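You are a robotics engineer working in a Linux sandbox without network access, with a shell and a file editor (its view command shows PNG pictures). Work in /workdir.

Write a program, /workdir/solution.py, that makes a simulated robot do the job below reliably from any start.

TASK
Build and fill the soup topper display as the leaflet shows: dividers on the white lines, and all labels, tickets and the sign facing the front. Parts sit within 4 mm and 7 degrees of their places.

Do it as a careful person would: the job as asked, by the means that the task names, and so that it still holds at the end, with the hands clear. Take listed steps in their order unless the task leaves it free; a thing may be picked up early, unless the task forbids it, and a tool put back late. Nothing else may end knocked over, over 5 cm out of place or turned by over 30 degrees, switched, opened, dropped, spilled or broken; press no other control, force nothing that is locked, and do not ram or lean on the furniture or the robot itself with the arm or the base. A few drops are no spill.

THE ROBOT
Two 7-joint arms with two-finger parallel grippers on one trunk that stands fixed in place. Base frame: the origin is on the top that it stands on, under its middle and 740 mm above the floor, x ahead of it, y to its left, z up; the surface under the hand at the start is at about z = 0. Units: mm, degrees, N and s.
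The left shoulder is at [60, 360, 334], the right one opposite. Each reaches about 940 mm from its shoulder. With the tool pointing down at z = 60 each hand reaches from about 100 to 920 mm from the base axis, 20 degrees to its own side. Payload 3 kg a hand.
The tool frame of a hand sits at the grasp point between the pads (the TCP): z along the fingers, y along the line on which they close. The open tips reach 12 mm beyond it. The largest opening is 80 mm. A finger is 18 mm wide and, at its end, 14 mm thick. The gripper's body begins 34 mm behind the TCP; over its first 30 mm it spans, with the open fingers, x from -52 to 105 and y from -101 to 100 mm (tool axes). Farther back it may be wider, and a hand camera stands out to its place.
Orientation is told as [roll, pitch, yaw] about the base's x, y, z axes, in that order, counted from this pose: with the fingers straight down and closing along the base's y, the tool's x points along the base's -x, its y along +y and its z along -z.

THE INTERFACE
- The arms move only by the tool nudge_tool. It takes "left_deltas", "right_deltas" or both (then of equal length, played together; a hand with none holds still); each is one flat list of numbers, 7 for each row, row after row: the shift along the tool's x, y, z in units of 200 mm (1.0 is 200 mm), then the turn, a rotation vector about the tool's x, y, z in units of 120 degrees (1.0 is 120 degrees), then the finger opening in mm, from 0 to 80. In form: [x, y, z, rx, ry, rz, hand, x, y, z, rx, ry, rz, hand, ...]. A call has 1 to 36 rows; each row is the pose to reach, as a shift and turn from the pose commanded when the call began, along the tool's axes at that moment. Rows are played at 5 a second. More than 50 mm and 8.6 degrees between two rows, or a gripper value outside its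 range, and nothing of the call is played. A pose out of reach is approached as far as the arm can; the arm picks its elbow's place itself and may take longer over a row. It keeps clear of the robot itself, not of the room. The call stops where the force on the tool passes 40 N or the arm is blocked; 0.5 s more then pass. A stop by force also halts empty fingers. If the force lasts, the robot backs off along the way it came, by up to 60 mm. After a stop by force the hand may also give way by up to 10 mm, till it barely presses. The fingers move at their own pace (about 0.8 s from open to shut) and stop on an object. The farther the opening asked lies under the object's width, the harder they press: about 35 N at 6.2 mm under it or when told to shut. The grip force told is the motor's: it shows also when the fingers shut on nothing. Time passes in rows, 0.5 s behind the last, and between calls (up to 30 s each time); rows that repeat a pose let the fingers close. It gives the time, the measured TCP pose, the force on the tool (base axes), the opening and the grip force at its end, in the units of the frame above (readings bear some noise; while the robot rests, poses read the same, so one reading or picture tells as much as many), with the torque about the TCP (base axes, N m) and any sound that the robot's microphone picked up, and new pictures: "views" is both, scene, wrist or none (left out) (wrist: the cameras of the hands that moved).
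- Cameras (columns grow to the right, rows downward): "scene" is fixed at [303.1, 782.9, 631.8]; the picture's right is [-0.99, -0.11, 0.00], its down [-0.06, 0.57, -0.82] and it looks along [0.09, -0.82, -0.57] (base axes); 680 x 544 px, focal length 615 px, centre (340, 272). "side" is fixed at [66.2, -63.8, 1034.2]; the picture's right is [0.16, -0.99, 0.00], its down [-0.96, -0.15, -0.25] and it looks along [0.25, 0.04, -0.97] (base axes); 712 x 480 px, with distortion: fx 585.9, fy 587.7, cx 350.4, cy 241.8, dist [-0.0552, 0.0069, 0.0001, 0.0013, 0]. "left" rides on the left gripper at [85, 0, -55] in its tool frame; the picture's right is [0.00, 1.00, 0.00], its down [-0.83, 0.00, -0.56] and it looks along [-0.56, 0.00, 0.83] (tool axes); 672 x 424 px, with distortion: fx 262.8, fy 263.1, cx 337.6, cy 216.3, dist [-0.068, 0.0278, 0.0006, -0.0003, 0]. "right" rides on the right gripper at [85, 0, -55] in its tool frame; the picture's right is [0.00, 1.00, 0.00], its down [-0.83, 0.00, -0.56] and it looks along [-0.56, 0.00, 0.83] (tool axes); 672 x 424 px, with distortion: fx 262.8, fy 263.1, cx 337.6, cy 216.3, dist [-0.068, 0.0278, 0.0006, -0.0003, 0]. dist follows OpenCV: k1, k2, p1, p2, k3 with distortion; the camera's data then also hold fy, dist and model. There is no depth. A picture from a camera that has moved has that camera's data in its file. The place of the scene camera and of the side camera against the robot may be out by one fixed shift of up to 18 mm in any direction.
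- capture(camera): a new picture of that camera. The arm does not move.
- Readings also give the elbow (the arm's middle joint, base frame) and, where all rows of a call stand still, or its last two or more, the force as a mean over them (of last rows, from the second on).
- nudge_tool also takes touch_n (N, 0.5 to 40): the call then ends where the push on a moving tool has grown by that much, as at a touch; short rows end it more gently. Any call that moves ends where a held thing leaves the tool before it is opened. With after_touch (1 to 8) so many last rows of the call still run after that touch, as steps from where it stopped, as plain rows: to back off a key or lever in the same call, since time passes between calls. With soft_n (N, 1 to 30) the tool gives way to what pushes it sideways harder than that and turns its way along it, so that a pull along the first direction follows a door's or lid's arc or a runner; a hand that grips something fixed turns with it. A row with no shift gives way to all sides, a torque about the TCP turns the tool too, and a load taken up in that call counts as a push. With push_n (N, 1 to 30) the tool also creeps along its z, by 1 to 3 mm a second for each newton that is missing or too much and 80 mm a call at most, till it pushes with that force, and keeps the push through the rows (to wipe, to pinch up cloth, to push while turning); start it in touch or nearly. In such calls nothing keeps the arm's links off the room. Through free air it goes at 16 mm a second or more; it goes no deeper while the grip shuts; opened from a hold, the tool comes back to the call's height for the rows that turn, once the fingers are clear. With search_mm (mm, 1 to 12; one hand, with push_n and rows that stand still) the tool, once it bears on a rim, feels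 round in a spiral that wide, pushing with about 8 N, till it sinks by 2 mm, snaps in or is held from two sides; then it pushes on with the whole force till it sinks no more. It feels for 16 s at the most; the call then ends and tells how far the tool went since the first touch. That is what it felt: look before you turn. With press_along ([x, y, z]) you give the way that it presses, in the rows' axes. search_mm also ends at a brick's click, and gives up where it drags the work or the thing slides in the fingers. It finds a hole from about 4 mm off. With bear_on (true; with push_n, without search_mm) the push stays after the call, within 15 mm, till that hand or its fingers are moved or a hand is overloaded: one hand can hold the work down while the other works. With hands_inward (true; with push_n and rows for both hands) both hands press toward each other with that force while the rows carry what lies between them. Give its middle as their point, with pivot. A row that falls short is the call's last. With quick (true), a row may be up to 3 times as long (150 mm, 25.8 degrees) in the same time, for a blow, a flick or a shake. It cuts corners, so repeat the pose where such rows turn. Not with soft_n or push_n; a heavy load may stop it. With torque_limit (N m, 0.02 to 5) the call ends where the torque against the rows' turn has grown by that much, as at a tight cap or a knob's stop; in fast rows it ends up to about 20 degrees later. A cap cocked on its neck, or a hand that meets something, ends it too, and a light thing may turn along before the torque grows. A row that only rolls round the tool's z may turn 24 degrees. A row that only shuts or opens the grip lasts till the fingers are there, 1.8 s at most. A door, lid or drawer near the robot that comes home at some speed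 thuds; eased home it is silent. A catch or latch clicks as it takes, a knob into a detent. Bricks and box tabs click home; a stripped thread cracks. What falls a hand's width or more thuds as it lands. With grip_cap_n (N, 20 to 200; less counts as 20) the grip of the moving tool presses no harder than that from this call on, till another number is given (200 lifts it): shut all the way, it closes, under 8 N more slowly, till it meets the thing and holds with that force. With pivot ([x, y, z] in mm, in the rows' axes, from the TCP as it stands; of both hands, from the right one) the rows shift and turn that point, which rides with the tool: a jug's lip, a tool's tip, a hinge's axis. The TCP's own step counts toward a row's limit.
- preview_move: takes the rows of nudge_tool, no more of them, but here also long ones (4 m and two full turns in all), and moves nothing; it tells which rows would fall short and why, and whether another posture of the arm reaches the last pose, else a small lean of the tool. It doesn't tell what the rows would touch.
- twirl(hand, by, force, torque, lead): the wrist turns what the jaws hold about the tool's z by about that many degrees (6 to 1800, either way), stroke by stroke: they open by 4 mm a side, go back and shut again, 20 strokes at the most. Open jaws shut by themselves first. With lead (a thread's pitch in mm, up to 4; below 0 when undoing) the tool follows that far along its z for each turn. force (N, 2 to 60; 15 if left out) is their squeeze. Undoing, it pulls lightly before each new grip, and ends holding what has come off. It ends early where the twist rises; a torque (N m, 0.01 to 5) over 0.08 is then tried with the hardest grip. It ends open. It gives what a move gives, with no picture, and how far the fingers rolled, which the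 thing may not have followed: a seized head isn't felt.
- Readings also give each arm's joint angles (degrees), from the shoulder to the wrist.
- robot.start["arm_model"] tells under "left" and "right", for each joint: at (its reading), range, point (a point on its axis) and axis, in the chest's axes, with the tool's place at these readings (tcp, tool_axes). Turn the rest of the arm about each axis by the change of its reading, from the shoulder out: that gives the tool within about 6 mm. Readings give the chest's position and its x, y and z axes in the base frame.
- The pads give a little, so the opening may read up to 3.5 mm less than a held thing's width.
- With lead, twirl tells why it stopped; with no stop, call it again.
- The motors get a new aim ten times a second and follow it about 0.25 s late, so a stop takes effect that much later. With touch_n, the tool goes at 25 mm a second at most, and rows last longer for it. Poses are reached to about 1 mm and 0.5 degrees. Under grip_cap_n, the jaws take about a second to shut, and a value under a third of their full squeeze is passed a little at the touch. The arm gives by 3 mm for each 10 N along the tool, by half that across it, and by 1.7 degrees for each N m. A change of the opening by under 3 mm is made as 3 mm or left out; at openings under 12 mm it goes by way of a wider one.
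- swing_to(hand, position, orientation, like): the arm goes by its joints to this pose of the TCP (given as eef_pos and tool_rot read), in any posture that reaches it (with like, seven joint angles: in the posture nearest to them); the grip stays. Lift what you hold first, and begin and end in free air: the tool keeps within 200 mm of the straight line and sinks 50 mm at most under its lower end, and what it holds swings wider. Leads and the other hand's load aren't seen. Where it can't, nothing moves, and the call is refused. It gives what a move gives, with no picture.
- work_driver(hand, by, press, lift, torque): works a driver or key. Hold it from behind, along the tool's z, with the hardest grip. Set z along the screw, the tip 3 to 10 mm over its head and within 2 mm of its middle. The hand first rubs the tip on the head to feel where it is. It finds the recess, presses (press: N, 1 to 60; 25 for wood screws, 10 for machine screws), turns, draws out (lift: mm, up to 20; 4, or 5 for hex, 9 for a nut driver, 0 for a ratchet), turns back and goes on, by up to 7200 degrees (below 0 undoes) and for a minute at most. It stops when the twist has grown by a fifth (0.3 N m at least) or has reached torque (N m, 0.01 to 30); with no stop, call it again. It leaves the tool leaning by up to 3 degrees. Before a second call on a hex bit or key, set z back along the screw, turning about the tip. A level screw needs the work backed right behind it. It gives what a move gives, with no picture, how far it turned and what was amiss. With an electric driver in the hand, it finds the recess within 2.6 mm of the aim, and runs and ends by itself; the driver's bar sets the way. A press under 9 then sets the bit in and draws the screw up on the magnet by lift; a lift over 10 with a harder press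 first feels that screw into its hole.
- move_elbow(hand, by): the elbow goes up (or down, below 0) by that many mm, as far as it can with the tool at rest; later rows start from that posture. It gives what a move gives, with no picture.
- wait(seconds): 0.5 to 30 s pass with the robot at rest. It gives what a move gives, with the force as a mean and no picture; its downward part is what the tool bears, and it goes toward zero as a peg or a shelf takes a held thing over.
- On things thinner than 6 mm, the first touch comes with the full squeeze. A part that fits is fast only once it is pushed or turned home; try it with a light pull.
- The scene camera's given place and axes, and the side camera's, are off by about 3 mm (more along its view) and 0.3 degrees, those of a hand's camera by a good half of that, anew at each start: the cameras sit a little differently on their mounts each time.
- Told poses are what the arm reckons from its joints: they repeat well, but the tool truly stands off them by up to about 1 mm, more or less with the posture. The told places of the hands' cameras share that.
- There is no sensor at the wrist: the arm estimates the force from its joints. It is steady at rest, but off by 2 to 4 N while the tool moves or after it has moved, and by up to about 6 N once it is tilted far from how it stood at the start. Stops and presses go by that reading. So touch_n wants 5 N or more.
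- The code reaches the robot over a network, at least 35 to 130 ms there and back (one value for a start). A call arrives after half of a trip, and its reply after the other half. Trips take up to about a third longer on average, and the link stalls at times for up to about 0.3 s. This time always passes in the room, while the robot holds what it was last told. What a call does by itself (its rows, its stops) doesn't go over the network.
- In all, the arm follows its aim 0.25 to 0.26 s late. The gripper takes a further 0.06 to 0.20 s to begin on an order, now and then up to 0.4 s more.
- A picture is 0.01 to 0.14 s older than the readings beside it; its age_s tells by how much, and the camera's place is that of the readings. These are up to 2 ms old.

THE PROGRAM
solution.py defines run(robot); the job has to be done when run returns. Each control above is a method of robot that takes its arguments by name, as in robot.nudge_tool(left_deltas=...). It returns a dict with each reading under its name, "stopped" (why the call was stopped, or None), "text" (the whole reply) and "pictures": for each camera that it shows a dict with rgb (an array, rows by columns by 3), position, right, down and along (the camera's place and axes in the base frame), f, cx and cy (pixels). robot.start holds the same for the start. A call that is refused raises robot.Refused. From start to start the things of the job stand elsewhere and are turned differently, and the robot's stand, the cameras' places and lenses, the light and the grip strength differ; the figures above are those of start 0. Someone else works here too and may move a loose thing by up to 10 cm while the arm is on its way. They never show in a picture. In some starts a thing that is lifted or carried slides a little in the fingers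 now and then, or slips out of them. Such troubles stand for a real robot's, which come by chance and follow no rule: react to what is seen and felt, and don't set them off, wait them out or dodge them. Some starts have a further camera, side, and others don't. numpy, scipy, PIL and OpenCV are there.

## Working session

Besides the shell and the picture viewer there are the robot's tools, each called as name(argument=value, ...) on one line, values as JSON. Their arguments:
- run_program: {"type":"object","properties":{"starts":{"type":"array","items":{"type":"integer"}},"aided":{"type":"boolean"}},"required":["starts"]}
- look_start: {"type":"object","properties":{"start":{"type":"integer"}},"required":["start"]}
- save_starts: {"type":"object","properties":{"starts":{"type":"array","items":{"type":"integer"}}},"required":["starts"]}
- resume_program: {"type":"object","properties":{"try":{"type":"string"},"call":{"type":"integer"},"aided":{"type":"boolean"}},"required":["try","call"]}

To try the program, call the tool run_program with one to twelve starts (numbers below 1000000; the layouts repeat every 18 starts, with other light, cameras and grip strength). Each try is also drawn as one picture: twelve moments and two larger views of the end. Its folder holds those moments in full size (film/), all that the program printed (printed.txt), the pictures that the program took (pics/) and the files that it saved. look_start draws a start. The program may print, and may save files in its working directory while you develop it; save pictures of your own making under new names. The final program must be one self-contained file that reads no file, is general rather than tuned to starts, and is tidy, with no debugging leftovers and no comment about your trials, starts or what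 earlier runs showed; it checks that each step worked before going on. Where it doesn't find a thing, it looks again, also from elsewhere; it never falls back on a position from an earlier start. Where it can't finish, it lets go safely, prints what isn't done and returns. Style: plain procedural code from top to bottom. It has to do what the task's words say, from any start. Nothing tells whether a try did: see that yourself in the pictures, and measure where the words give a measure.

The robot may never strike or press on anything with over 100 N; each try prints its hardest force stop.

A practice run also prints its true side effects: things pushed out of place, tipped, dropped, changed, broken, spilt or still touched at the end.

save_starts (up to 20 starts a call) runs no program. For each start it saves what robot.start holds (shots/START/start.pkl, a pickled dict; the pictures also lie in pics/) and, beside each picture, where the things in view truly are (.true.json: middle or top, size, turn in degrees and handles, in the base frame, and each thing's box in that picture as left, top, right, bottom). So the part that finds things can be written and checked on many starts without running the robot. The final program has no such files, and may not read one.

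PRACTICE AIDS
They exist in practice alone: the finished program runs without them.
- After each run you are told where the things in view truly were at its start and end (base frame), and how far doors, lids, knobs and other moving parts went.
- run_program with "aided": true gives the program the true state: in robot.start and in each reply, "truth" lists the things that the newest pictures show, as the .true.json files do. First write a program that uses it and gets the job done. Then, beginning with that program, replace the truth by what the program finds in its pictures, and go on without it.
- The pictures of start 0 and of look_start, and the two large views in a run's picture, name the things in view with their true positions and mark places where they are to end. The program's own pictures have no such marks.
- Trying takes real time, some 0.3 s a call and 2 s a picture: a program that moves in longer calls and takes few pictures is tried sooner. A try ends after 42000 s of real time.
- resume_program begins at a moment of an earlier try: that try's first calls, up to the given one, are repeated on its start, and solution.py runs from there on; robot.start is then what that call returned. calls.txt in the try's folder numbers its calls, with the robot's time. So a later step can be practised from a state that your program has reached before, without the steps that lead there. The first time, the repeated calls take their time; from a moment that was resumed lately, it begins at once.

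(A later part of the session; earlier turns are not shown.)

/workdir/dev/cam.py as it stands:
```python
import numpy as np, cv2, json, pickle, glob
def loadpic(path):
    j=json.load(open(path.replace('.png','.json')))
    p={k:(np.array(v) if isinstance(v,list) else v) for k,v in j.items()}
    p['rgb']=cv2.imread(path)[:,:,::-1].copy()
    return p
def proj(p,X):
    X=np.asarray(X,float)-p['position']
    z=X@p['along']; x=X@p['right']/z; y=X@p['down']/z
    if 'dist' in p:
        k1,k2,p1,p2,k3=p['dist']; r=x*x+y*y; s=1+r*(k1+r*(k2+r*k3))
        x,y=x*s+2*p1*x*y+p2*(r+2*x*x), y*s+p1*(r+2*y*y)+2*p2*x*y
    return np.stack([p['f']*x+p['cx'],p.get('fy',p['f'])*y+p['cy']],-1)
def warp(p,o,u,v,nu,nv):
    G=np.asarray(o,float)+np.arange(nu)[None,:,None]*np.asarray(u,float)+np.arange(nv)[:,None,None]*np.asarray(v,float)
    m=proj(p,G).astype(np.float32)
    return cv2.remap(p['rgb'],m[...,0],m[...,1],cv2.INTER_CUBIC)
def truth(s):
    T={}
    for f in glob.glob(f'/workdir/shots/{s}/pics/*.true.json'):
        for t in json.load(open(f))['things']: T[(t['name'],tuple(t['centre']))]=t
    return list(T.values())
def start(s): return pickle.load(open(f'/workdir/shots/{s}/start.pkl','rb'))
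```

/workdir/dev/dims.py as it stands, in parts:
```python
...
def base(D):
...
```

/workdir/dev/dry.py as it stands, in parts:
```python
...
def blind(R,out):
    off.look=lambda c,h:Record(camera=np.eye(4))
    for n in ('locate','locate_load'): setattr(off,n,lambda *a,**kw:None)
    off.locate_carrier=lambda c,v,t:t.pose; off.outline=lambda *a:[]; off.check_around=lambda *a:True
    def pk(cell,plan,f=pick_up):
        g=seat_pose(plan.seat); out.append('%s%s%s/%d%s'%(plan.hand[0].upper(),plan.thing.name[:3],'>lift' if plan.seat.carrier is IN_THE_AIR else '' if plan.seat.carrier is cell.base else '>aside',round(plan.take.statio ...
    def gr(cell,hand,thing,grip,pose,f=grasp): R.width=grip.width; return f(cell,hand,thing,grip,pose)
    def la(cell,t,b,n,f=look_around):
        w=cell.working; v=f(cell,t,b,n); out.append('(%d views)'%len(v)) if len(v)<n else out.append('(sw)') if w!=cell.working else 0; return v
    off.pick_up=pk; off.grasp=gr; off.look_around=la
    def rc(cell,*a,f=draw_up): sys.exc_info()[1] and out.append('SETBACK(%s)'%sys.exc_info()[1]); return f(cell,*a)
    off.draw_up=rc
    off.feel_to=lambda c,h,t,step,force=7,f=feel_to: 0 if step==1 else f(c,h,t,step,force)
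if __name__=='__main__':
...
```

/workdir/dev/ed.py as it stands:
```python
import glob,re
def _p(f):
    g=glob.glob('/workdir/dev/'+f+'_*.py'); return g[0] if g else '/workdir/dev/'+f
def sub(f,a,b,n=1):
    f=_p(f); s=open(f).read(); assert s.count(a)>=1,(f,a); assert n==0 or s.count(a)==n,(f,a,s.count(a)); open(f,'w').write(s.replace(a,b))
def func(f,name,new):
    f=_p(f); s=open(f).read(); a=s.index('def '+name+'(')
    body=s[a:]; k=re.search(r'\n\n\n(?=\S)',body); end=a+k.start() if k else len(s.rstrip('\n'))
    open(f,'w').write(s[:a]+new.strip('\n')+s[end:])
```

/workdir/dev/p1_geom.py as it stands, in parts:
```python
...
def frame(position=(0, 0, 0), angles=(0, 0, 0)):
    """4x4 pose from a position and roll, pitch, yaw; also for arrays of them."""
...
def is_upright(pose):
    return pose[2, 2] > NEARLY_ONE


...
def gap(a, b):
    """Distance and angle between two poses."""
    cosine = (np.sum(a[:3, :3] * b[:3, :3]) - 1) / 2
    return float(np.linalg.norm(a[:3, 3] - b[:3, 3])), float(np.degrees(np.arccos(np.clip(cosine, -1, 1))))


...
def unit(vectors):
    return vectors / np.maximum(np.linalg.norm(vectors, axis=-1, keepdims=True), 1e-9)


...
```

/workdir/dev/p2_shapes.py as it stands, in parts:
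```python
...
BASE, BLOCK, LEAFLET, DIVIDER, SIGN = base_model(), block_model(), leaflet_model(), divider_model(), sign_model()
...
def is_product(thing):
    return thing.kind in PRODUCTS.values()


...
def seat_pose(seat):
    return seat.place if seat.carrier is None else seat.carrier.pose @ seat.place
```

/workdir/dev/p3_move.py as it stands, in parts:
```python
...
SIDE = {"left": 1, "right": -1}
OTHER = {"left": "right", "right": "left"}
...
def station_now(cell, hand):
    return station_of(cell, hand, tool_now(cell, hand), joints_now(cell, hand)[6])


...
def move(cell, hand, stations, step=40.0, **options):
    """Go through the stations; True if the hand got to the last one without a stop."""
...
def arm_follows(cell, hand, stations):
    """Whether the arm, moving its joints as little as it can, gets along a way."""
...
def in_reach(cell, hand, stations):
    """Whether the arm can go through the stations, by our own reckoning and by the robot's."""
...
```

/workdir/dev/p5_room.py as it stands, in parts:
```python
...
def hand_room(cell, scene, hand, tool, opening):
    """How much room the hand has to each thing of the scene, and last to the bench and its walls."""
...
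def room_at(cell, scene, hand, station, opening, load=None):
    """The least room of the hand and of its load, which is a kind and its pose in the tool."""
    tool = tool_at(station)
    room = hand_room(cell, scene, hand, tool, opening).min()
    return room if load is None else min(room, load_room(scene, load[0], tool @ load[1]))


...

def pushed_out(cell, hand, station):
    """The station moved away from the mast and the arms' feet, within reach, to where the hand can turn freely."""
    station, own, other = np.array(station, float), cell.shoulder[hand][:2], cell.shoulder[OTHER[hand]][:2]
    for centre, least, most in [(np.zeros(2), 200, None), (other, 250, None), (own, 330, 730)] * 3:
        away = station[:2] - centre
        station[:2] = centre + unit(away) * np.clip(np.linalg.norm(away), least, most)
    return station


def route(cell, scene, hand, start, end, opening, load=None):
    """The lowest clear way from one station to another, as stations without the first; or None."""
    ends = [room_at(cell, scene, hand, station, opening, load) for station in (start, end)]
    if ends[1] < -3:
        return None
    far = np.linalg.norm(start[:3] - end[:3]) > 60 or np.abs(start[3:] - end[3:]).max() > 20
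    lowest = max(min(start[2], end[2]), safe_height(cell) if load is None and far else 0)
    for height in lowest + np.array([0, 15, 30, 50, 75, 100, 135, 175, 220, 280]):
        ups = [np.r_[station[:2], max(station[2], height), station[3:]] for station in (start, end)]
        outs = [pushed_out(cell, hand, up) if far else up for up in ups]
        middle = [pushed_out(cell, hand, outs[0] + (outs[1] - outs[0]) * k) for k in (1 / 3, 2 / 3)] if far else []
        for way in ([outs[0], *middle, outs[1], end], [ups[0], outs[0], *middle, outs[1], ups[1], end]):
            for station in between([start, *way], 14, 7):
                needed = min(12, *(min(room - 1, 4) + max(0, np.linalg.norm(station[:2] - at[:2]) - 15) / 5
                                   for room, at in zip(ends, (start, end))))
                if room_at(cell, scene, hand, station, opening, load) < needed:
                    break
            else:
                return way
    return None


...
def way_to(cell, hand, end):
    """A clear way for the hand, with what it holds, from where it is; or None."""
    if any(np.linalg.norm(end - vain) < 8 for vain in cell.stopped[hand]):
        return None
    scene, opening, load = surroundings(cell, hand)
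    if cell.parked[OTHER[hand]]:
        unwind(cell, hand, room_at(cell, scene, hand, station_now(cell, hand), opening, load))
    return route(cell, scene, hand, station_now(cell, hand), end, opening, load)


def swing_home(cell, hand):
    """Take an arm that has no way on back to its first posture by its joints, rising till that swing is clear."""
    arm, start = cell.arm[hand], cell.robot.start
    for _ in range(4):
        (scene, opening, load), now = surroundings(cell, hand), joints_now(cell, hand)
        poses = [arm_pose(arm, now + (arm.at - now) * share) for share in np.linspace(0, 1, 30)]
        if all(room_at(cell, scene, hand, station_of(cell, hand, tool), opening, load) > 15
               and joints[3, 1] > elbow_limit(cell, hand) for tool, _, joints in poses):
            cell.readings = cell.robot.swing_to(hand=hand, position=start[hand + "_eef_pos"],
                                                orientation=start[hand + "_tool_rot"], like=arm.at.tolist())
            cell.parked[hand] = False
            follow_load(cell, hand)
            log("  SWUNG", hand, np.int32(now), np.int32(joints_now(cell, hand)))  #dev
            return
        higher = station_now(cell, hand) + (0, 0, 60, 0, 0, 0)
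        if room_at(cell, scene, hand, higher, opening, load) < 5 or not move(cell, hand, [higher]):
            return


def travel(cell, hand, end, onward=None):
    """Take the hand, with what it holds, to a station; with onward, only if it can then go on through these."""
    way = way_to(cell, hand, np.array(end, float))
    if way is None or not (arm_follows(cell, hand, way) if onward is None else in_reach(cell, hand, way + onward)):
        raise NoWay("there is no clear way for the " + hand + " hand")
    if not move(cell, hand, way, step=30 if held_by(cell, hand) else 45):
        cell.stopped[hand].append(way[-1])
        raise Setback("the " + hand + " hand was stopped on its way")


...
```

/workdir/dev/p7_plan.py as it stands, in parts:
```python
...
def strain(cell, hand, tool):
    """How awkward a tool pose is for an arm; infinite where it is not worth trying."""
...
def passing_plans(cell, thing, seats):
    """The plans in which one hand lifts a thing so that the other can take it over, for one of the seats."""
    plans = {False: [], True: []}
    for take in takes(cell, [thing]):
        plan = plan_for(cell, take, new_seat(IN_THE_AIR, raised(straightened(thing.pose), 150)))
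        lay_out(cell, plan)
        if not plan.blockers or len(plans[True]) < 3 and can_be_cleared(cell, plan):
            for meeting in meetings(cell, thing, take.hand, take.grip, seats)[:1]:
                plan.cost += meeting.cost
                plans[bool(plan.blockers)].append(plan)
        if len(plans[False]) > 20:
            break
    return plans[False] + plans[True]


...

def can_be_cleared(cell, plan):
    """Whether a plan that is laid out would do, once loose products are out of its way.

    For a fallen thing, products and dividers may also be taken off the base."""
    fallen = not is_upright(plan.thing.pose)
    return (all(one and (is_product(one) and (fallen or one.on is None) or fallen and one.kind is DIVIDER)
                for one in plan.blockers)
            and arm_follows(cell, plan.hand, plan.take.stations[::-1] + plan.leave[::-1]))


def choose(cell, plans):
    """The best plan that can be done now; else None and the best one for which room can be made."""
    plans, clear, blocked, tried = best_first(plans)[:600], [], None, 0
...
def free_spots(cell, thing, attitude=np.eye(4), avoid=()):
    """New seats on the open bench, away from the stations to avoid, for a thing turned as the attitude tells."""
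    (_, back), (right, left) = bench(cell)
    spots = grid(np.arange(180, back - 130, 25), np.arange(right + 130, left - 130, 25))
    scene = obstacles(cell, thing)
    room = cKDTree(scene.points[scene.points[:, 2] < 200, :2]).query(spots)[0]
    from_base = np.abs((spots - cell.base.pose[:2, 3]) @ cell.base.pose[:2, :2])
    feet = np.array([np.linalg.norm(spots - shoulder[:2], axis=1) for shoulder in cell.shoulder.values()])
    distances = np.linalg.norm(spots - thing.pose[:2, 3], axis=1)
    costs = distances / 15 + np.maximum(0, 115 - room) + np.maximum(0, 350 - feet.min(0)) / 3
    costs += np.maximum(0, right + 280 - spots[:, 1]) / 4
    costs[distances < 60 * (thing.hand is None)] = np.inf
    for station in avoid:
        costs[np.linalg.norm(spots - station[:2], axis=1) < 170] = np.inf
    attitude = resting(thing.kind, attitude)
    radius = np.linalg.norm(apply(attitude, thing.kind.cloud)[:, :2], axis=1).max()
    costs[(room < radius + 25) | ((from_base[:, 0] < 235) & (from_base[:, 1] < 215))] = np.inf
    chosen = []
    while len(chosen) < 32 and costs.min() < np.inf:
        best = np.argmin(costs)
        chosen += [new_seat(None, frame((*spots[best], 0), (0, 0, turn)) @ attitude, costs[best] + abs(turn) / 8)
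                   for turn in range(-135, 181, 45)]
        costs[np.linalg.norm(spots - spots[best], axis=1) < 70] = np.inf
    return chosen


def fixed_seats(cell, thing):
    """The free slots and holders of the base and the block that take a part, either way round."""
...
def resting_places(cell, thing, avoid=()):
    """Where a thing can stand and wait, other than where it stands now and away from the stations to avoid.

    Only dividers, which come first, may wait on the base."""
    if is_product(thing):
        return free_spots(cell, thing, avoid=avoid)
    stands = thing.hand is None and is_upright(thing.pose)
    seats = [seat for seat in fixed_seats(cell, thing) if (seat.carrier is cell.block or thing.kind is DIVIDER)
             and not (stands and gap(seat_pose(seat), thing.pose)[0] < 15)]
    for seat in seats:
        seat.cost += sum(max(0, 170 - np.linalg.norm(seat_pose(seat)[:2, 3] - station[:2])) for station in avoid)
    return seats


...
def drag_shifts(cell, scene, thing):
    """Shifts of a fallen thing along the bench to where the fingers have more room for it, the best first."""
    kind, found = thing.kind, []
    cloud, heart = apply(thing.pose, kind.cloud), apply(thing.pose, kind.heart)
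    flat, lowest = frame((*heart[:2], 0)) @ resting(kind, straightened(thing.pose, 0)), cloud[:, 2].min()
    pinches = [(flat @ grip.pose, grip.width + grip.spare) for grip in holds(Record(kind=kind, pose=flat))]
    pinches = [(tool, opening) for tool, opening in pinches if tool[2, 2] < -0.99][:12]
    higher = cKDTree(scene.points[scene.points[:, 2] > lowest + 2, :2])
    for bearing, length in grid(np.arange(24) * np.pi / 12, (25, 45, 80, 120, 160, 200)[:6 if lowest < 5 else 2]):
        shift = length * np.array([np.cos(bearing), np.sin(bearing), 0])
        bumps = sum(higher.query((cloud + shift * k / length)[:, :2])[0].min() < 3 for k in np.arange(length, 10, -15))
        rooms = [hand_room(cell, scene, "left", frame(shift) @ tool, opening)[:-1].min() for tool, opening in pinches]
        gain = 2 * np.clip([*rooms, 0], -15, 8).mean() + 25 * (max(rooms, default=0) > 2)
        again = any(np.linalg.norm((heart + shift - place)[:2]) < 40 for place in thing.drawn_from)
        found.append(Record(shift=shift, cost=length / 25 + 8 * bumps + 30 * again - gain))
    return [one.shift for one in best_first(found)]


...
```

```bash
cd /workdir/dev && cat > e1.py <<'EOF'
from ed import *
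sub('p7','''    costs += np.maximum(0, right + 280 - spots[:, 1]) / 4
''','''    costs += np.maximum(0, right + 280 - spots[:, 1]) / 4
    if not is_upright(attitude):  # a hand that sets it up leans, and needs more room
        costs += np.maximum(0, 380 - spots[:, 0]) / 2 + np.maximum(0, 180 - room) / 2
''')
sub('p5','''        if room_at(cell, scene, hand, higher, opening, load) < 5 or not move(cell, hand, [higher]):''','''        if higher[2] > 480 or room_at(cell, scene, hand, higher, opening, load) < 5 or not move(cell, hand, [higher]):''')
sub('dry.py',"    off.draw_up=rc\n","    if __name__=='__main__': off.draw_up=rc\n")
EOF
python3 e1.py; export OMP_NUM_THREADS=1; (timeout 570 python3 mc.py divider 15, v > /tmp/a.txt 2>&1 & (timeout 200 python3 mc.py ticket 15,33,32,51,57,69) > /tmp/b.txt 2>&1; wait); cat /tmp/b.txt | grep -v "no truth" | cut -c1-250; grep -A9 "try crouton carton right" /tmp/a.txt | sed 's/\.0\b//g; s/, /,/g' | grep -v "off aim\|lowered\|STAND" | cut -c1-150 | tail -14
```

```text
ticket 15 FAIL [-161, 23] nodrag Lcro>aside/0 drag drag drag drag drag Lcro>aside/0 drag drag drag Lchi>aside/0 drag 17s
ticket 33 FAIL [-158, 89] drag drag Lcro>aside/0 drag drag drag drag drag drag Lcro>aside/0 drag drag 18s
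ticket 32 OK [-132, 139] drag SETBACK(clear way for the right hand) SETBACK(clear way for the right hand) drag SETBACK(clear way for the right hand) Lred>lift/40 pass Rred/-10e 6s
ticket 51 FAIL [-225, 256] drag drag SETBACK(clear way for the right hand) SETBACK(clear way for the right hand) SETBACK(clear way for the right hand) SETBACK(clear way for the right hand) SETBACK(clear way for the right hand) SETBACK(clear way for t
ticket 57 OK [-144, 68] drag drag Lher>aside/10 Ryel>lift/40 pass Lyel/0e 6s
ticket 69 FAIL [-120, 84] drag Lyel>aside/0 Lyel>aside/0 Lyel>aside/0 Lyel>aside/0 Lyel>aside/0 Lyel>aside/0 Lyel>aside/0 Lyel>aside/0 Lyel>aside/0 Lyel>aside/0 Lyel>aside/0 9s
  try crouton carton right [81,-238,84,0,40,78] [380,-512,84,-0,40,45] width 52 cost 196.9 room 6.1
   arm cannot follow right [83.7,-225.1,123.7] [110,-99,51,172,98,163,-73] -186
   arm cannot follow right [83.7,-225.1,123.7] [110,-99,51,172,98,163,-73] -186
  try crouton carton right [81,-238,84,0,50,78] [380,-512,84,0,50,45] width 52 cost 197.3 room 10.3
  gripped 52 0.1 [0,0,0]
   unwound [44,-8,37,171,6,65,-4] [77,-6,1,171,1,65,0] [77,-6,1,171,1,65,0] room 24
   unwound [18,11,-22,141,-34,68,-25] [-3,11,-1,140,-37,70,-22] [-3,11,-1,140,-37,70,-22] room 10.3
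```

```bash
cd /workdir/dev; export OMP_NUM_THREADS=1; rm -f ../view/a.png; python3 mc.py ticket 69,33,51 p; for s in "ticket 69," "ticket 33," "ticket 32,"; do echo == $s; timeout 40 python3 -u mc.py $s v 2>&1 | sed 's/\.0\b//g; s/, /,/g' | grep -v "off aim\|lowered\|STAND\|dragged\|gripped\|unwound" | cut -c1-130 | head -11; done
```

```text
== ticket 69,
DRAG yellow ticket right [147.9,42.6,15,0,0,150] [154.4,18.5,15,0,0,150]
   arm cannot follow left [245.5,382.3,257.1] [103,-40,-163,173,-161,27,119] 424.4
   arm cannot follow left [251,404.4,269.9] [45,-81,-41,173,-44,95,-15] 677
   arm cannot follow left [257.9,431.9,285.9] [40,-99,-48,173,-47,97,-11] 673.3
   arm cannot follow left [245.5,382.3,257.1] [103,-40,-163,173,-161,27,119] 424.4
   arm cannot follow left [245.5,382.3,257.1] [103,-40,-163,173,-161,27,119] 424.4
   arm cannot follow left [245.5,382.3,257.1] [103,-40,-163,173,-161,27,119] 424.4
   arm cannot follow left [245.5,382.3,257.1] [103,-40,-163,173,-161,27,119] 424.4
   arm cannot follow left [245.5,382.3,257.1] [103,-40,-163,173,-161,27,119] 424.4
   arm cannot follow left [251,404.4,269.9] [45,-81,-41,173,-44,95,-15] 677
   arm cannot follow left [251,404.4,269.9] [45,-81,-41,173,-44,95,-15] 677
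== ticket 33,
DRAG red ticket right [109.7,47.4,12,0,0,180] [148.6,24.9,12,0,0,180]
DRAG red ticket left [148.6,24.9,12,0,0,-180] [148.6,-0.1,12,0,0,-180]
aside: crouton carton [79,-106,0]
  try crouton carton left [79,-106,84,0,0,-46] [430,363,84,0,0,0] width 52 cost 39.1 room 13.5
DRAG red ticket left [148.6,-0.1,12,0,0,-210] [88.6,-104,12,0,0,-210]
DRAG red ticket left [88.6,-104,12,0,0,-210] [76.1,-82.4,12,0,0,-210]
   arm cannot follow right [268.9,-266.9,256.6] [-154,-4,164,173,164,-2,-204] -292.4
  try red ticket right [76.1,-82.4,13.5,0,0,97.4] [505,-287,13.5,0,0,97.4] width 40 cost 195.1 room 0.5
   arm cannot follow right [105.1,-75.6,93.9] [23,-20,75,171,59,24,-56] -296.8
   arm cannot follow right [105.1,-75.6,93.9] [23,-20,75,171,59,24,-56] -296.8
DRAG red ticket left [76.1,-82.4,12,0,0,-210] [119.6,-70.7,12,0,0,-210]
== ticket 32,
DRAG red ticket right [236,197.2,15,0,0,0] [192.5,185.6,15,0,0,0]
  try red ticket left [192.5,185.6,15.9,0,20,-35.1] [505,513,15.9,0,20,-35.1] width 40 cost 160.3 room 0.5
   arm cannot follow right [365.6,-105.5,350] [53,-27,-12,143,-6,64,45] -434.6
   arm cannot follow right [418.2,-238.5,234.7] [42,-23,-25,156,-13,45,28] -424.1
  try red ticket left [192.5,185.6,15.9,0,20,-35.1] [505,513,15.9,0,20,-35.1] width 40 cost 160.3 room 0.5
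   arm cannot follow right [365.6,-105.5,350] [53,-27,-12,143,-6,64,45] -434.6
   arm cannot follow right [418.2,-238.5,234.7] [42,-23,-25,156,-13,45,28] -424.1
  SWUNG right [71,12,4,123,-1,44,77] [9,-5,5,134,0,51,14]
  try red ticket left [192.5,185.6,15.9,0,20,-35.1] [505,513,15.9,0,20,-35.1] width 40 cost 160.3 room 0.5
   arm cannot follow left [203.7,170.9,69] [-1,-20,70,168,59,38,-26] 287.4
  try red ticket left [192.5,185.6,15.9,0,20,-35.1] [505,513,15.9,-0,20,9.9] width 40 cost 165.1 room 0.5
```

View /workdir/view/a.png

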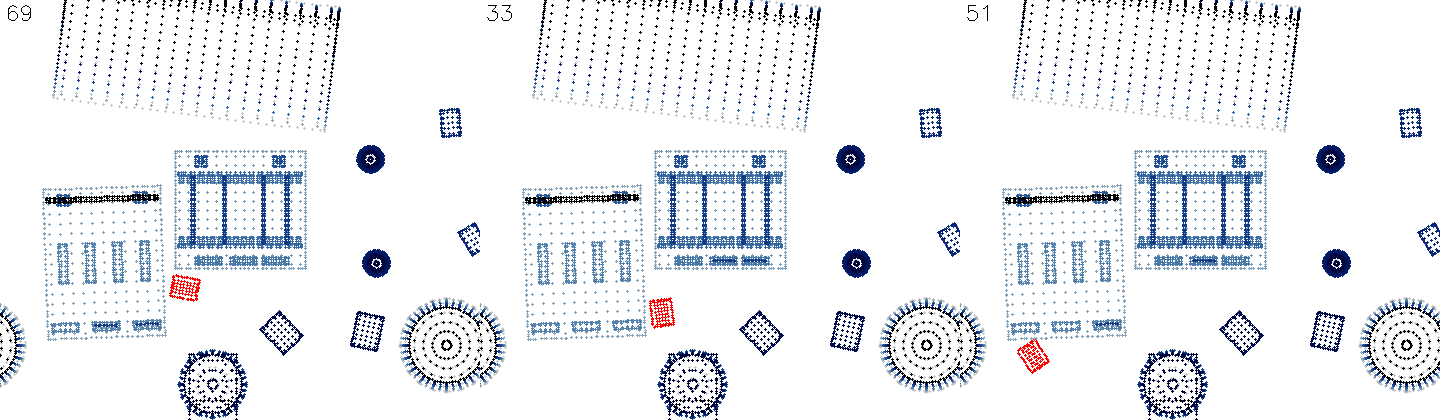

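```bash
cd /workdir/dev && cat > e1.py <<'EOF'
from ed import *
func('p5','pushed_out','''def pushed_out(cell, hand, station, reach):
    """The station moved away from the mast and the arms' feet, to where the hand can turn freely."""
    station, own, other = np.array(station, float), cell.shoulder[hand][:2], cell.shoulder[OTHER[hand]][:2]
    for centre, least, most in [(np.zeros(2), 200, None), (other, 250, None), (own, reach, 730)] * 3:
        away = station[:2] - centre
        station[:2] = centre + unit(away) * np.clip(np.linalg.norm(away), least, most)
    return station


def bowed(cell, hand, start, end, reach=330):
    """Stations from near one station to near another, which keep at least that reach from the shoulder."""
    start, end = [pushed_out(cell, hand, station, reach) for station in (start, end)]
    return [pushed_out(cell, hand, start + (end - start) * k / 3, reach) for k in range(4)]
''')
sub('p5','def route(cell, scene, hand, start, end, opening, load=None):','def route(cell, scene, hand, start, end, opening, load=None, reach=330):')
sub('p5','''        outs = [pushed_out(cell, hand, up) if far else up for up in ups]
        middle = [pushed_out(cell, hand, outs[0] + (outs[1] - outs[0]) * k) for k in (1 / 3, 2 / 3)] if far else []
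        for way in ([outs[0], *middle, outs[1], end], [ups[0], outs[0], *middle, outs[1], ups[1], end]):
''','''        middle = bowed(cell, hand, *ups, reach) if far else ups
        for way in ([*middle, end], [ups[0], *middle, ups[1], end]):
''')
sub('p5','''    """A clear way for the hand, with what it holds, from where it is; or None."""''','''    """A clear way that the arm can follow, with what it holds, from where it is; or None."""''')
sub('p5','''    return route(cell, scene, hand, station_now(cell, hand), end, opening, load)
''','''    for reach in (330, 470):
        way = route(cell, scene, hand, station_now(cell, hand), end, opening, load, reach)
        if way is not None and arm_follows(cell, hand, way):
            return way
    return None
''')
sub('p5','if way is None or not (arm_follows(cell, hand, way) if onward is None else in_reach(cell, hand, way + onward)):','if way is None or onward is not None and not in_reach(cell, hand, way + onward):')
func('p7','can_be_cleared','''def can_be_cleared(cell, plan):
    """Whether a plan that is laid out would do, once loose products are out of its way.

    For a fallen thing, products and dividers may also be taken off the base."""
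    hand, fallen = plan.hand, not is_upright(plan.thing.pose)
    if not all(one and (is_product(one) and (fallen or one.on is None) or fallen and one.kind is DIVIDER)
               for one in plan.blockers):
        return False
    take, leave = plan.take.stations, plan.leave
    come, carry = bowed(cell, hand, station_now(cell, hand), take[3]), bowed(cell, hand, take[3], leave[3])
    return arm_follows(cell, hand, [*come, take[3], take[2], take[3], *carry, leave[3], leave[2]])
''')
sub('p7','''        rooms = [hand_room(cell, scene, "left", frame(shift) @ tool, opening)[:-1].min() for tool, opening in pinches]
''','''        rooms = [max(min(hand_room(cell, scene, hand, frame(shift) @ tool, opening)[:-1].min(),
                         10 - strain(cell, hand, frame(shift) @ tool) / 3) for hand in SIDE) for tool, opening in pinches]
''')
sub('p7','''for tool, opening in pinches if tool[2, 2] < -0.99][:12]''','''for tool, opening in pinches if tool[2, 2] < -0.99][:8]''')
EOF
python3 e1.py; export OMP_NUM_THREADS=1; (timeout 570 python3 mc.py ticket 69, v > /tmp/a.txt 2>&1 ; timeout 400 python3 dry.py 0 1 2 3 4 5 6 7 8 > /tmp/c.txt 2>&1) & (timeout 200 python3 mc.py ticket 15,33,32,51,57,69 > /tmp/b.txt 2>&1;  timeout 400 python3 dry.py 9 10 11 12 13 14 15 16 17 > /tmp/d.txt 2>&1); wait; cat /tmp/b.txt | grep -v "no truth" | cut -c1-200; cat /tmp/a.txt | sed 's/\.0\b//g; s/, /,/g' | grep -v "off aim\|lowered\|STAND\|unwound" | cut -c1-130 | head -12; cat /tmp/c.txt /tmp/d.txt | grep -v "no truth" | sed 's/Ldiv/Ld/g; s/Rdiv/Rd/g; s#/0 # #g' | cut -c1-260
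```

```text
ticket 15 FAIL [-161, 23] nodrag Lcro>aside/0 drag drag drag drag drag Rher>aside/0 Lred>aside/0 Rred>aside/20 Rred>lift/30 NOPASS Rred>lift/30 NOPASS Rred>lift/30 NOPASS 24s
ticket 33 FAIL [-158, 89] drag drag Lcro>aside/0 drag drag drag drag drag drag Rher>aside/0 Lred>aside/0 Rred>aside/0 18s
ticket 32 OK [-132, 139] drag drag drag Lred>lift/40 pass Rred/-10e 6s
ticket 51 FAIL [-225, 256] drag drag drag drag drag SETBACK(clear way for the right hand) SETBACK(clear way for the right hand) SETBACK(clear way for the right hand) SETBACK(clear way for the right ha
ticket 57 OK [-144, 68] drag drag Lher>aside/10 Ryel>lift/40 pass Lyel/0e 7s
ticket 69 FAIL [-120, 84] drag Lyel>aside/0 Lyel>aside/0 Lyel>aside/0 Lyel>aside/0 Lyel>aside/0 Lyel>aside/0 Lyel>aside/0 Lyel>aside/0 Lyel>aside/0 Lyel>aside/0 Lyel>aside/0 9s
DRAG yellow ticket right [147.9,42.6,15,0,0,150] [154.4,18.5,15,0,0,150]
  dragged [154.4,18.5,7,0,0,150] [0,0,0]
   arm cannot follow left [343.8,285.4,216.6] [49,-53,-52,171,-38,51,-51] 564.5
  try yellow ticket left [154.4,18.5,13.5,0,0,-190.2] [405,413,13.5,0,0,-145.2] width 40 cost 119.7 room 0.5
  gripped 40 0 [0,0,0]
  try yellow ticket left [405,413,13.5,0,0,34.8] [480,413,13.5,0,0,34.8] width 40 cost 62.5 room 0.5
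  gripped 40 0 [0,0,0]
  try yellow ticket left [480,413,13.5,0,0,34.8] [430,413,13.5,0,0,34.8] width 40 cost 64 room 0.5
  gripped 40 0 [0,0,0]
  try yellow ticket left [430,413,13.5,0,0,34.8] [505,413,13.5,0,0,34.8] width 40 cost 61 room 0.5
  gripped 40 0 [0,0,0]
  try yellow ticket left [505,413,13.5,0,0,34.8] [455,413,13.5,0,0,34.8] width 40 cost 63.9 room 0.5
0 Rd Rd Rd Rd Ryel Rgre Rred Rher Rher Lcro Lcro Lchi Rchi Rsig 6s
1 Rd/10 Rd Rd Ld/10 Ryel Rgre/10 Rred Rher Rcro>aside Rher/10 Rcro Rcro Rchi Rchi/10 Rsig 9s
2 Rd Rd Rcro>aside Rd Rd Ryel Rgre Rred Rher Lher Lcro Lcro Rchi Rchi/20 Lsig 8s
3 Rd/10 Rd Rd Rd Ryel/0e Rcro>aside Rgre/-10 Rred Rher Rher/10 Rcro Rcro Rchi Rchi Rsig 7s
4 Rd/10 Rd Rd Rd Ryel/0e Rgre Rred/-10e Rher Rher Rcro Lcro Lchi Lchi/10 Lsig 8s
5 Rd Rd Rd Rd Ryel Rgre/20 Rred Lher Rher/20 Lcro Rcro/10 Rchi Lchi/10 Lsig 6s
6 Rd Rd Rd/10 Rd/10 Ryel Rgre Rred Rher Rchi>aside Lher/20 Lcro Rcro Rchi Rchi/20 Rsig 10s
7 Rd Rd Rd Rd Ryel Rcro>aside Rgre/10 Rred Rher Lher Lcro Lcro Lchi Lchi/20 Lsig 7s
8 Rd/20 Rd Rd Rd Ryel Rgre/10 Rred Rher Rher Rcro Lcro Lchi Lchi Lsig 7s
9 Rd Rd Rd Ld/10 Ryel Rgre Rred Rher Rher Rcro Rcro Rchi Lchi Lsig 6s
10 Rd Rd Rd Rd Ryel/-10 Rgre/10 Rred Rher Rher/20 Rcro Rcro/20 Rchi Lchi/10 Lsig 7s
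11 Rd Rd Rd Rcro>aside Rd Ryel/0e Rgre/10 Rred Rher Lher Lcro Rcro Rchi Rchi/10 Rsig 8s
12 Rd/10 Rd Rd Rd Ryel Rgre Rred Rher Rher Rcro Lcro Rchi Rchi/10 Rsig 7s
13 Rd Rd Rd Rd Ryel/0e Rgre/10 Rred Lher Lher Lcro Rcro Lchi Lchi/10 Lsig 6s
Not done: green ticket, red ticket, herb carton, herb carton, crouton carton, crouton carton, chili bottle, chili bottle, sign (the green ticket cannot be reached)
14 Rd/10 Rd Rd Rd Ryel/0e SETBACK(the green ticket cannot be reached) SETBACK(the green ticket cannot be reached) SETBACK(the green ticket cannot be reached) SETBACK(the green ticket cannot be reached) SETBACK(the green ticket cannot be reached) SETBACK(the gr
15 Rd/10 Rd Rd Rd Ryel Lcro>aside SETBACK(there is no clear way for the left hand) Rgre/-10 Rred Rher Lher Lcro Lcro Lchi Lchi/20 Rsig 10s
16 Rd Rd Rd Rd Ryel Rgre/10 Rred Rher/10 Lher/-10 Lcro Rcro Rchi Lchi Lsig 7s
17 Rd/10 Rd Rd Rd Ryel/20e Lher>aside Lcro>aside Rgre>aside/0e Rgre Rred/0e Lher Lher Lcro Rcro/20 Rchi Rchi/10 Rsig 9s
```

```bash
cd /workdir/dev && cat > e1.py <<'EOF'
from ed import *
sub('p7','''    Only dividers, which come first, may wait on the base."""''','''    No part waits on the base before its step has come."""''')
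sub('p7','''    seats = [seat for seat in fixed_seats(cell, thing) if (seat.carrier is cell.block or thing.kind is DIVIDER)
             and not (stands and gap(seat_pose(seat), thing.pose)[0] < 15)]
    for seat in seats:
''','''    divided = all(one.on is cell.base for one in cell.things if one.kind is DIVIDER)
    due = thing.kind is DIVIDER or divided and thing.kind is not SIGN
    seats = [seat for seat in fixed_seats(cell, thing)
             if (due or seat.carrier is cell.block) and not (stands and gap(seat_pose(seat), thing.pose)[0] < 15)]
    for seat in seats:
        seat.cost += 40 * (seat.carrier is cell.base and thing.kind is not DIVIDER)
''')
EOF
python3 e1.py; export OMP_NUM_THREADS=1; (timeout 570 python3 mc.py ticket 15, v > /tmp/a.txt 2>&1 &  timeout 400 python3 dry.py 15 14 v > /tmp/d.txt 2>&1; wait); grep -B1 -A14 "try red ticket right.*,30," <(sed 's/\.0\b//g; s/, /,/g' /tmp/a.txt) | cut -c1-140 | tail -16; grep -B7 -A1 SETBACK <(sed 's/\.0\b//g; s/, /,/g' /tmp/d.txt) | cut -c1-150 | head -12; grep "^1[45] " /tmp/d.txt | cut -c1-250
```

```text
STAND UP red ticket
  try red ticket right [505,-312,16.4,-0,30,-90] [505,-312,166.4,-0,30,-90] width 40 cost 374.5 room 0.5
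  gripped 40 0.1 [0,0,0]
   arm cannot follow left [373.2,295.9,321.4] [-19,-59,19,171,53,59,-47] 272.7
   arm cannot follow left [369.8,325.9,331.3] [32,17,-32,173,31,-33,-53] 120.2
   arm cannot follow left [477.5,36.4,307.1] [83,-15,-40,148,47,1,-28] 351.9
   arm cannot follow left [367.3,371.4,345.4] [-78,99,-37,170,23,-33,-202] 103.6
   arm cannot follow left [365.4,267.8,369.5] [-14,-76,32,172,49,53,2] 245.7
   arm cannot follow left [388.8,316.6,331.3] [-85,-99,90,173,96,141,-14] 147.5
   arm cannot follow left [472.4,17.4,304.9] [-18,-11,66,152,28,-14,26] 261.5
   arm cannot follow left [373.5,297.1,320.1] [-16,-58,15,172,54,57,-46] 289.7
   arm cannot follow left [395.9,327.7,330.1] [-29,-64,30,171,58,56,-29] 214.7
   arm cannot follow left [479.8,46.8,309.5] [75,-14,-34,149,43,3,-20] 360.8
   arm cannot follow left [369.4,365.2,340.1] [-3,70,-40,170,38,-33,-124] 120.4
   arm cannot follow left [370.7,288.8,369] [-23,-73,26,171,57,62,-24] 222.5
   arm cannot follow left [367.3,372.1,344.4] [-31,86,-30,171,35,-33,-130] 84.5
STEP green ticket [-79,-54] 0 
aside: crouton carton [79,-106,0]
  try crouton carton left [79,-106,84,0,0,-46] [430,363,84,0,0,0] width 52 cost 54.1 room 13.5
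   unwound [-25,-28,-21,130,-10,76,-1] [-50,-26,0,131,0,75,-10] [-50,-26,0,131,0,75,-10] room 30
  gripped 52 0 [0,0,0]
   unwound [58,12,27,143,-13,25,51] [87,11,0,143,0,24,41] [87,11,0,143,0,24,41] room 13.5
   arm cannot follow left [430,363,128.5] [65,-14,-73,160,-30,26,21] 444.7
SETBACK there is no clear way for the left hand
  put away crouton carton [430,363,0] 39.1
--
   unwound [48,12,17,125,-5,42,-22] [63,12,2,125,0,42,-25] [63,12,2,125,0,42,-25] room 19.01644
    off aim [0,0,0,0,0,0]
15 Rdiv/10 Rdiv/0 Rdiv/0 Rdiv/0 Ryel/0 Lcro>aside/0 SETBACK(there is no clear way for the left hand) Rgre/-10 Rred/0 Rher/0 Lher/0 Lcro/0 Lcro/0 Lchi/0 Lchi/20 Rsig/0 10s
14 Rdiv/10 Rdiv/0 Rdiv/0 Rdiv/0 Ryel/0e Rgre/-10e Rgre/0 Rred/-10e Rred/0 Rher/0 Rchi>aside/0 Lher/0 Lcro/0 Rcro/0 Rchi/0 Lchi/0 Lsig/0 13s
```

```bash
cd /workdir && ls dev && wc -l dev/p*.py && cat dev/build.py dev/mk.py dev/exp_drop.py dev/ev.sh dev/lg.sh
```

```text
__pycache__
bases.json
build.py
calls.py
cam.py
col.py
dims.py
dims2.py
dry.py
e1.py
ed.py
ev.sh
exp_drop.py
ik.pkl
ikdata.py
ikfit.py
leaf.py
lg.sh
lib.py
load.py
m14.pkl
mc.py
mk.py
mont.py
off.py
old
ortho.py
p0_head.py
p1_geom.py
p2_shapes.py
p3_move.py
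p4_see.py
p5_room.py
p6_find.py
p7_plan.py
p8_do.py
posture.py
rec.py
replay.py
sol_012.py
t1.py
t10.py
t11.py
t12.py
t13.py
t14.py
t15.py
t16.py
t17.py
t18.py
t19.py
t2.py
t20.py
t21.py
t22.py
t23.py
t24.py
t25.py
t26.py
t27.py
t28.py
t29.py
t3.py
t30.py
t31.py
t32.py
t33.py
t34.py
t35.py
t36.py
t37.py
t4.py
t5.py
t6.py
t7.py
t8.py
t9.py
tile.py
x_survey.py
    32 dev/p0_head.py
   129 dev/p1_geom.py
   213 dev/p2_shapes.py
   176 dev/p3_move.py
   383 dev/p4_see.py
   236 dev/p5_room.py
   357 dev/p6_find.py
   330 dev/p7_plan.py
   377 dev/p8_do.py
     8 dev/posture.py
  2241 total
import glob,sys
src='\n\n'.join(open(f).read() for f in sorted(glob.glob('/workdir/dev/p[0-9]_*.py')))
if 'final' in sys.argv: src='\n'.join(l for l in src.split('\n') if not l.rstrip().endswith('#dev'))
else: src+='\n\n'+open('/workdir/dev/rec.py').read()
open('/workdir/solution.py','w').write(src); compile(src,'solution.py','exec'); print(len(src.split('\n')),'lines')
import glob,sys
src='\n\n'.join(open(f).read() for f in sorted(glob.glob('/workdir/dev/p[0-9]_*.py')))+'\n\n'+open(sys.argv[1]).read()+'\n\n'+open('/workdir/dev/rec.py').read()
open('/workdir/solution.py','w').write(src); compile(src,'solution.py','exec')
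# experiment: lets go of things in mid-air on purpose, to practise the recovery
P_DROP=0.5; SEED=1
_grasp=grasp; _new_cell=new_cell; _st={}
def grasp(cell,hand,thing,grip,pose):
    ok=_grasp(cell,hand,thing,grip,pose)
    g=_st['rng']; _st['fuse']=g.uniform(15,420) if ok and not hasattr(thing,'dropped') and g.random()<P_DROP else np.inf
    return ok
class _Dropper:
    def __init__(s,r,cell): s._r=r; s._c=cell
    def __getattr__(s,n): return getattr(s._r,n)
    def nudge_tool(s,**kw):
        h='left' if 'left_deltas' in kw else 'right'; t=held_by(s._c,h)
        if t is not None and len(kw)==1 and _st['fuse']<np.inf:
            rows=np.reshape(kw[h+'_deltas'],(-1,7)).copy(); d=np.cumsum(np.linalg.norm(np.diff(np.r_[np.zeros((1,3)),rows[:,:3]*200],axis=0),axis=1))
            if d[-1]>_st['fuse']:
                k=int(np.argmax(d>_st['fuse'])); rows[k:,6]=min(80,t.grip.width+14); rows=rows[:k+3]; kw={h+'_deltas':rows.ravel().tolist()}; t.dropped=1; _st['fuse']=np.inf
            else: _st['fuse']-=d[-1]
        return s._r.nudge_tool(**kw)
def new_cell(robot):
    cell=_new_cell(robot); cell.robot=_Dropper(robot,cell); _st['fuse']=np.inf
    _st['rng']=np.random.default_rng([SEED,int(robot.start['pictures']['left']['rgb'].sum())]); return cell
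#!/bin/bash
# events of a run
/workdir/dev/lg.sh $1 400 | grep "SLIP\|SLID\|refound\|SETBACK\|STAND\|not there\|aside\|put away\|AGAIN\|stop:.*\(limit\|block\|left the\)\|DRAG\|dragged\|searched\|Error\|gripped\|REFUSED" | grep -v "left the fingers" | sed 's/stop: stopped in row/stop/; s/(the readings.*//; s/ the force on the tool passed its limit//' | uniq -f1 | cut -c1-${2:-130}
#!/bin/bash
grep -v "stop: stopped in row.*changed by as much\|move ended\|pads " /workdir/runs/$1/log.txt | sed 's/-0\.0\b/0/g; s/\.0\b//g; s/, /,/g; s/  */ /g' | cut -c1-${2:-200}
```

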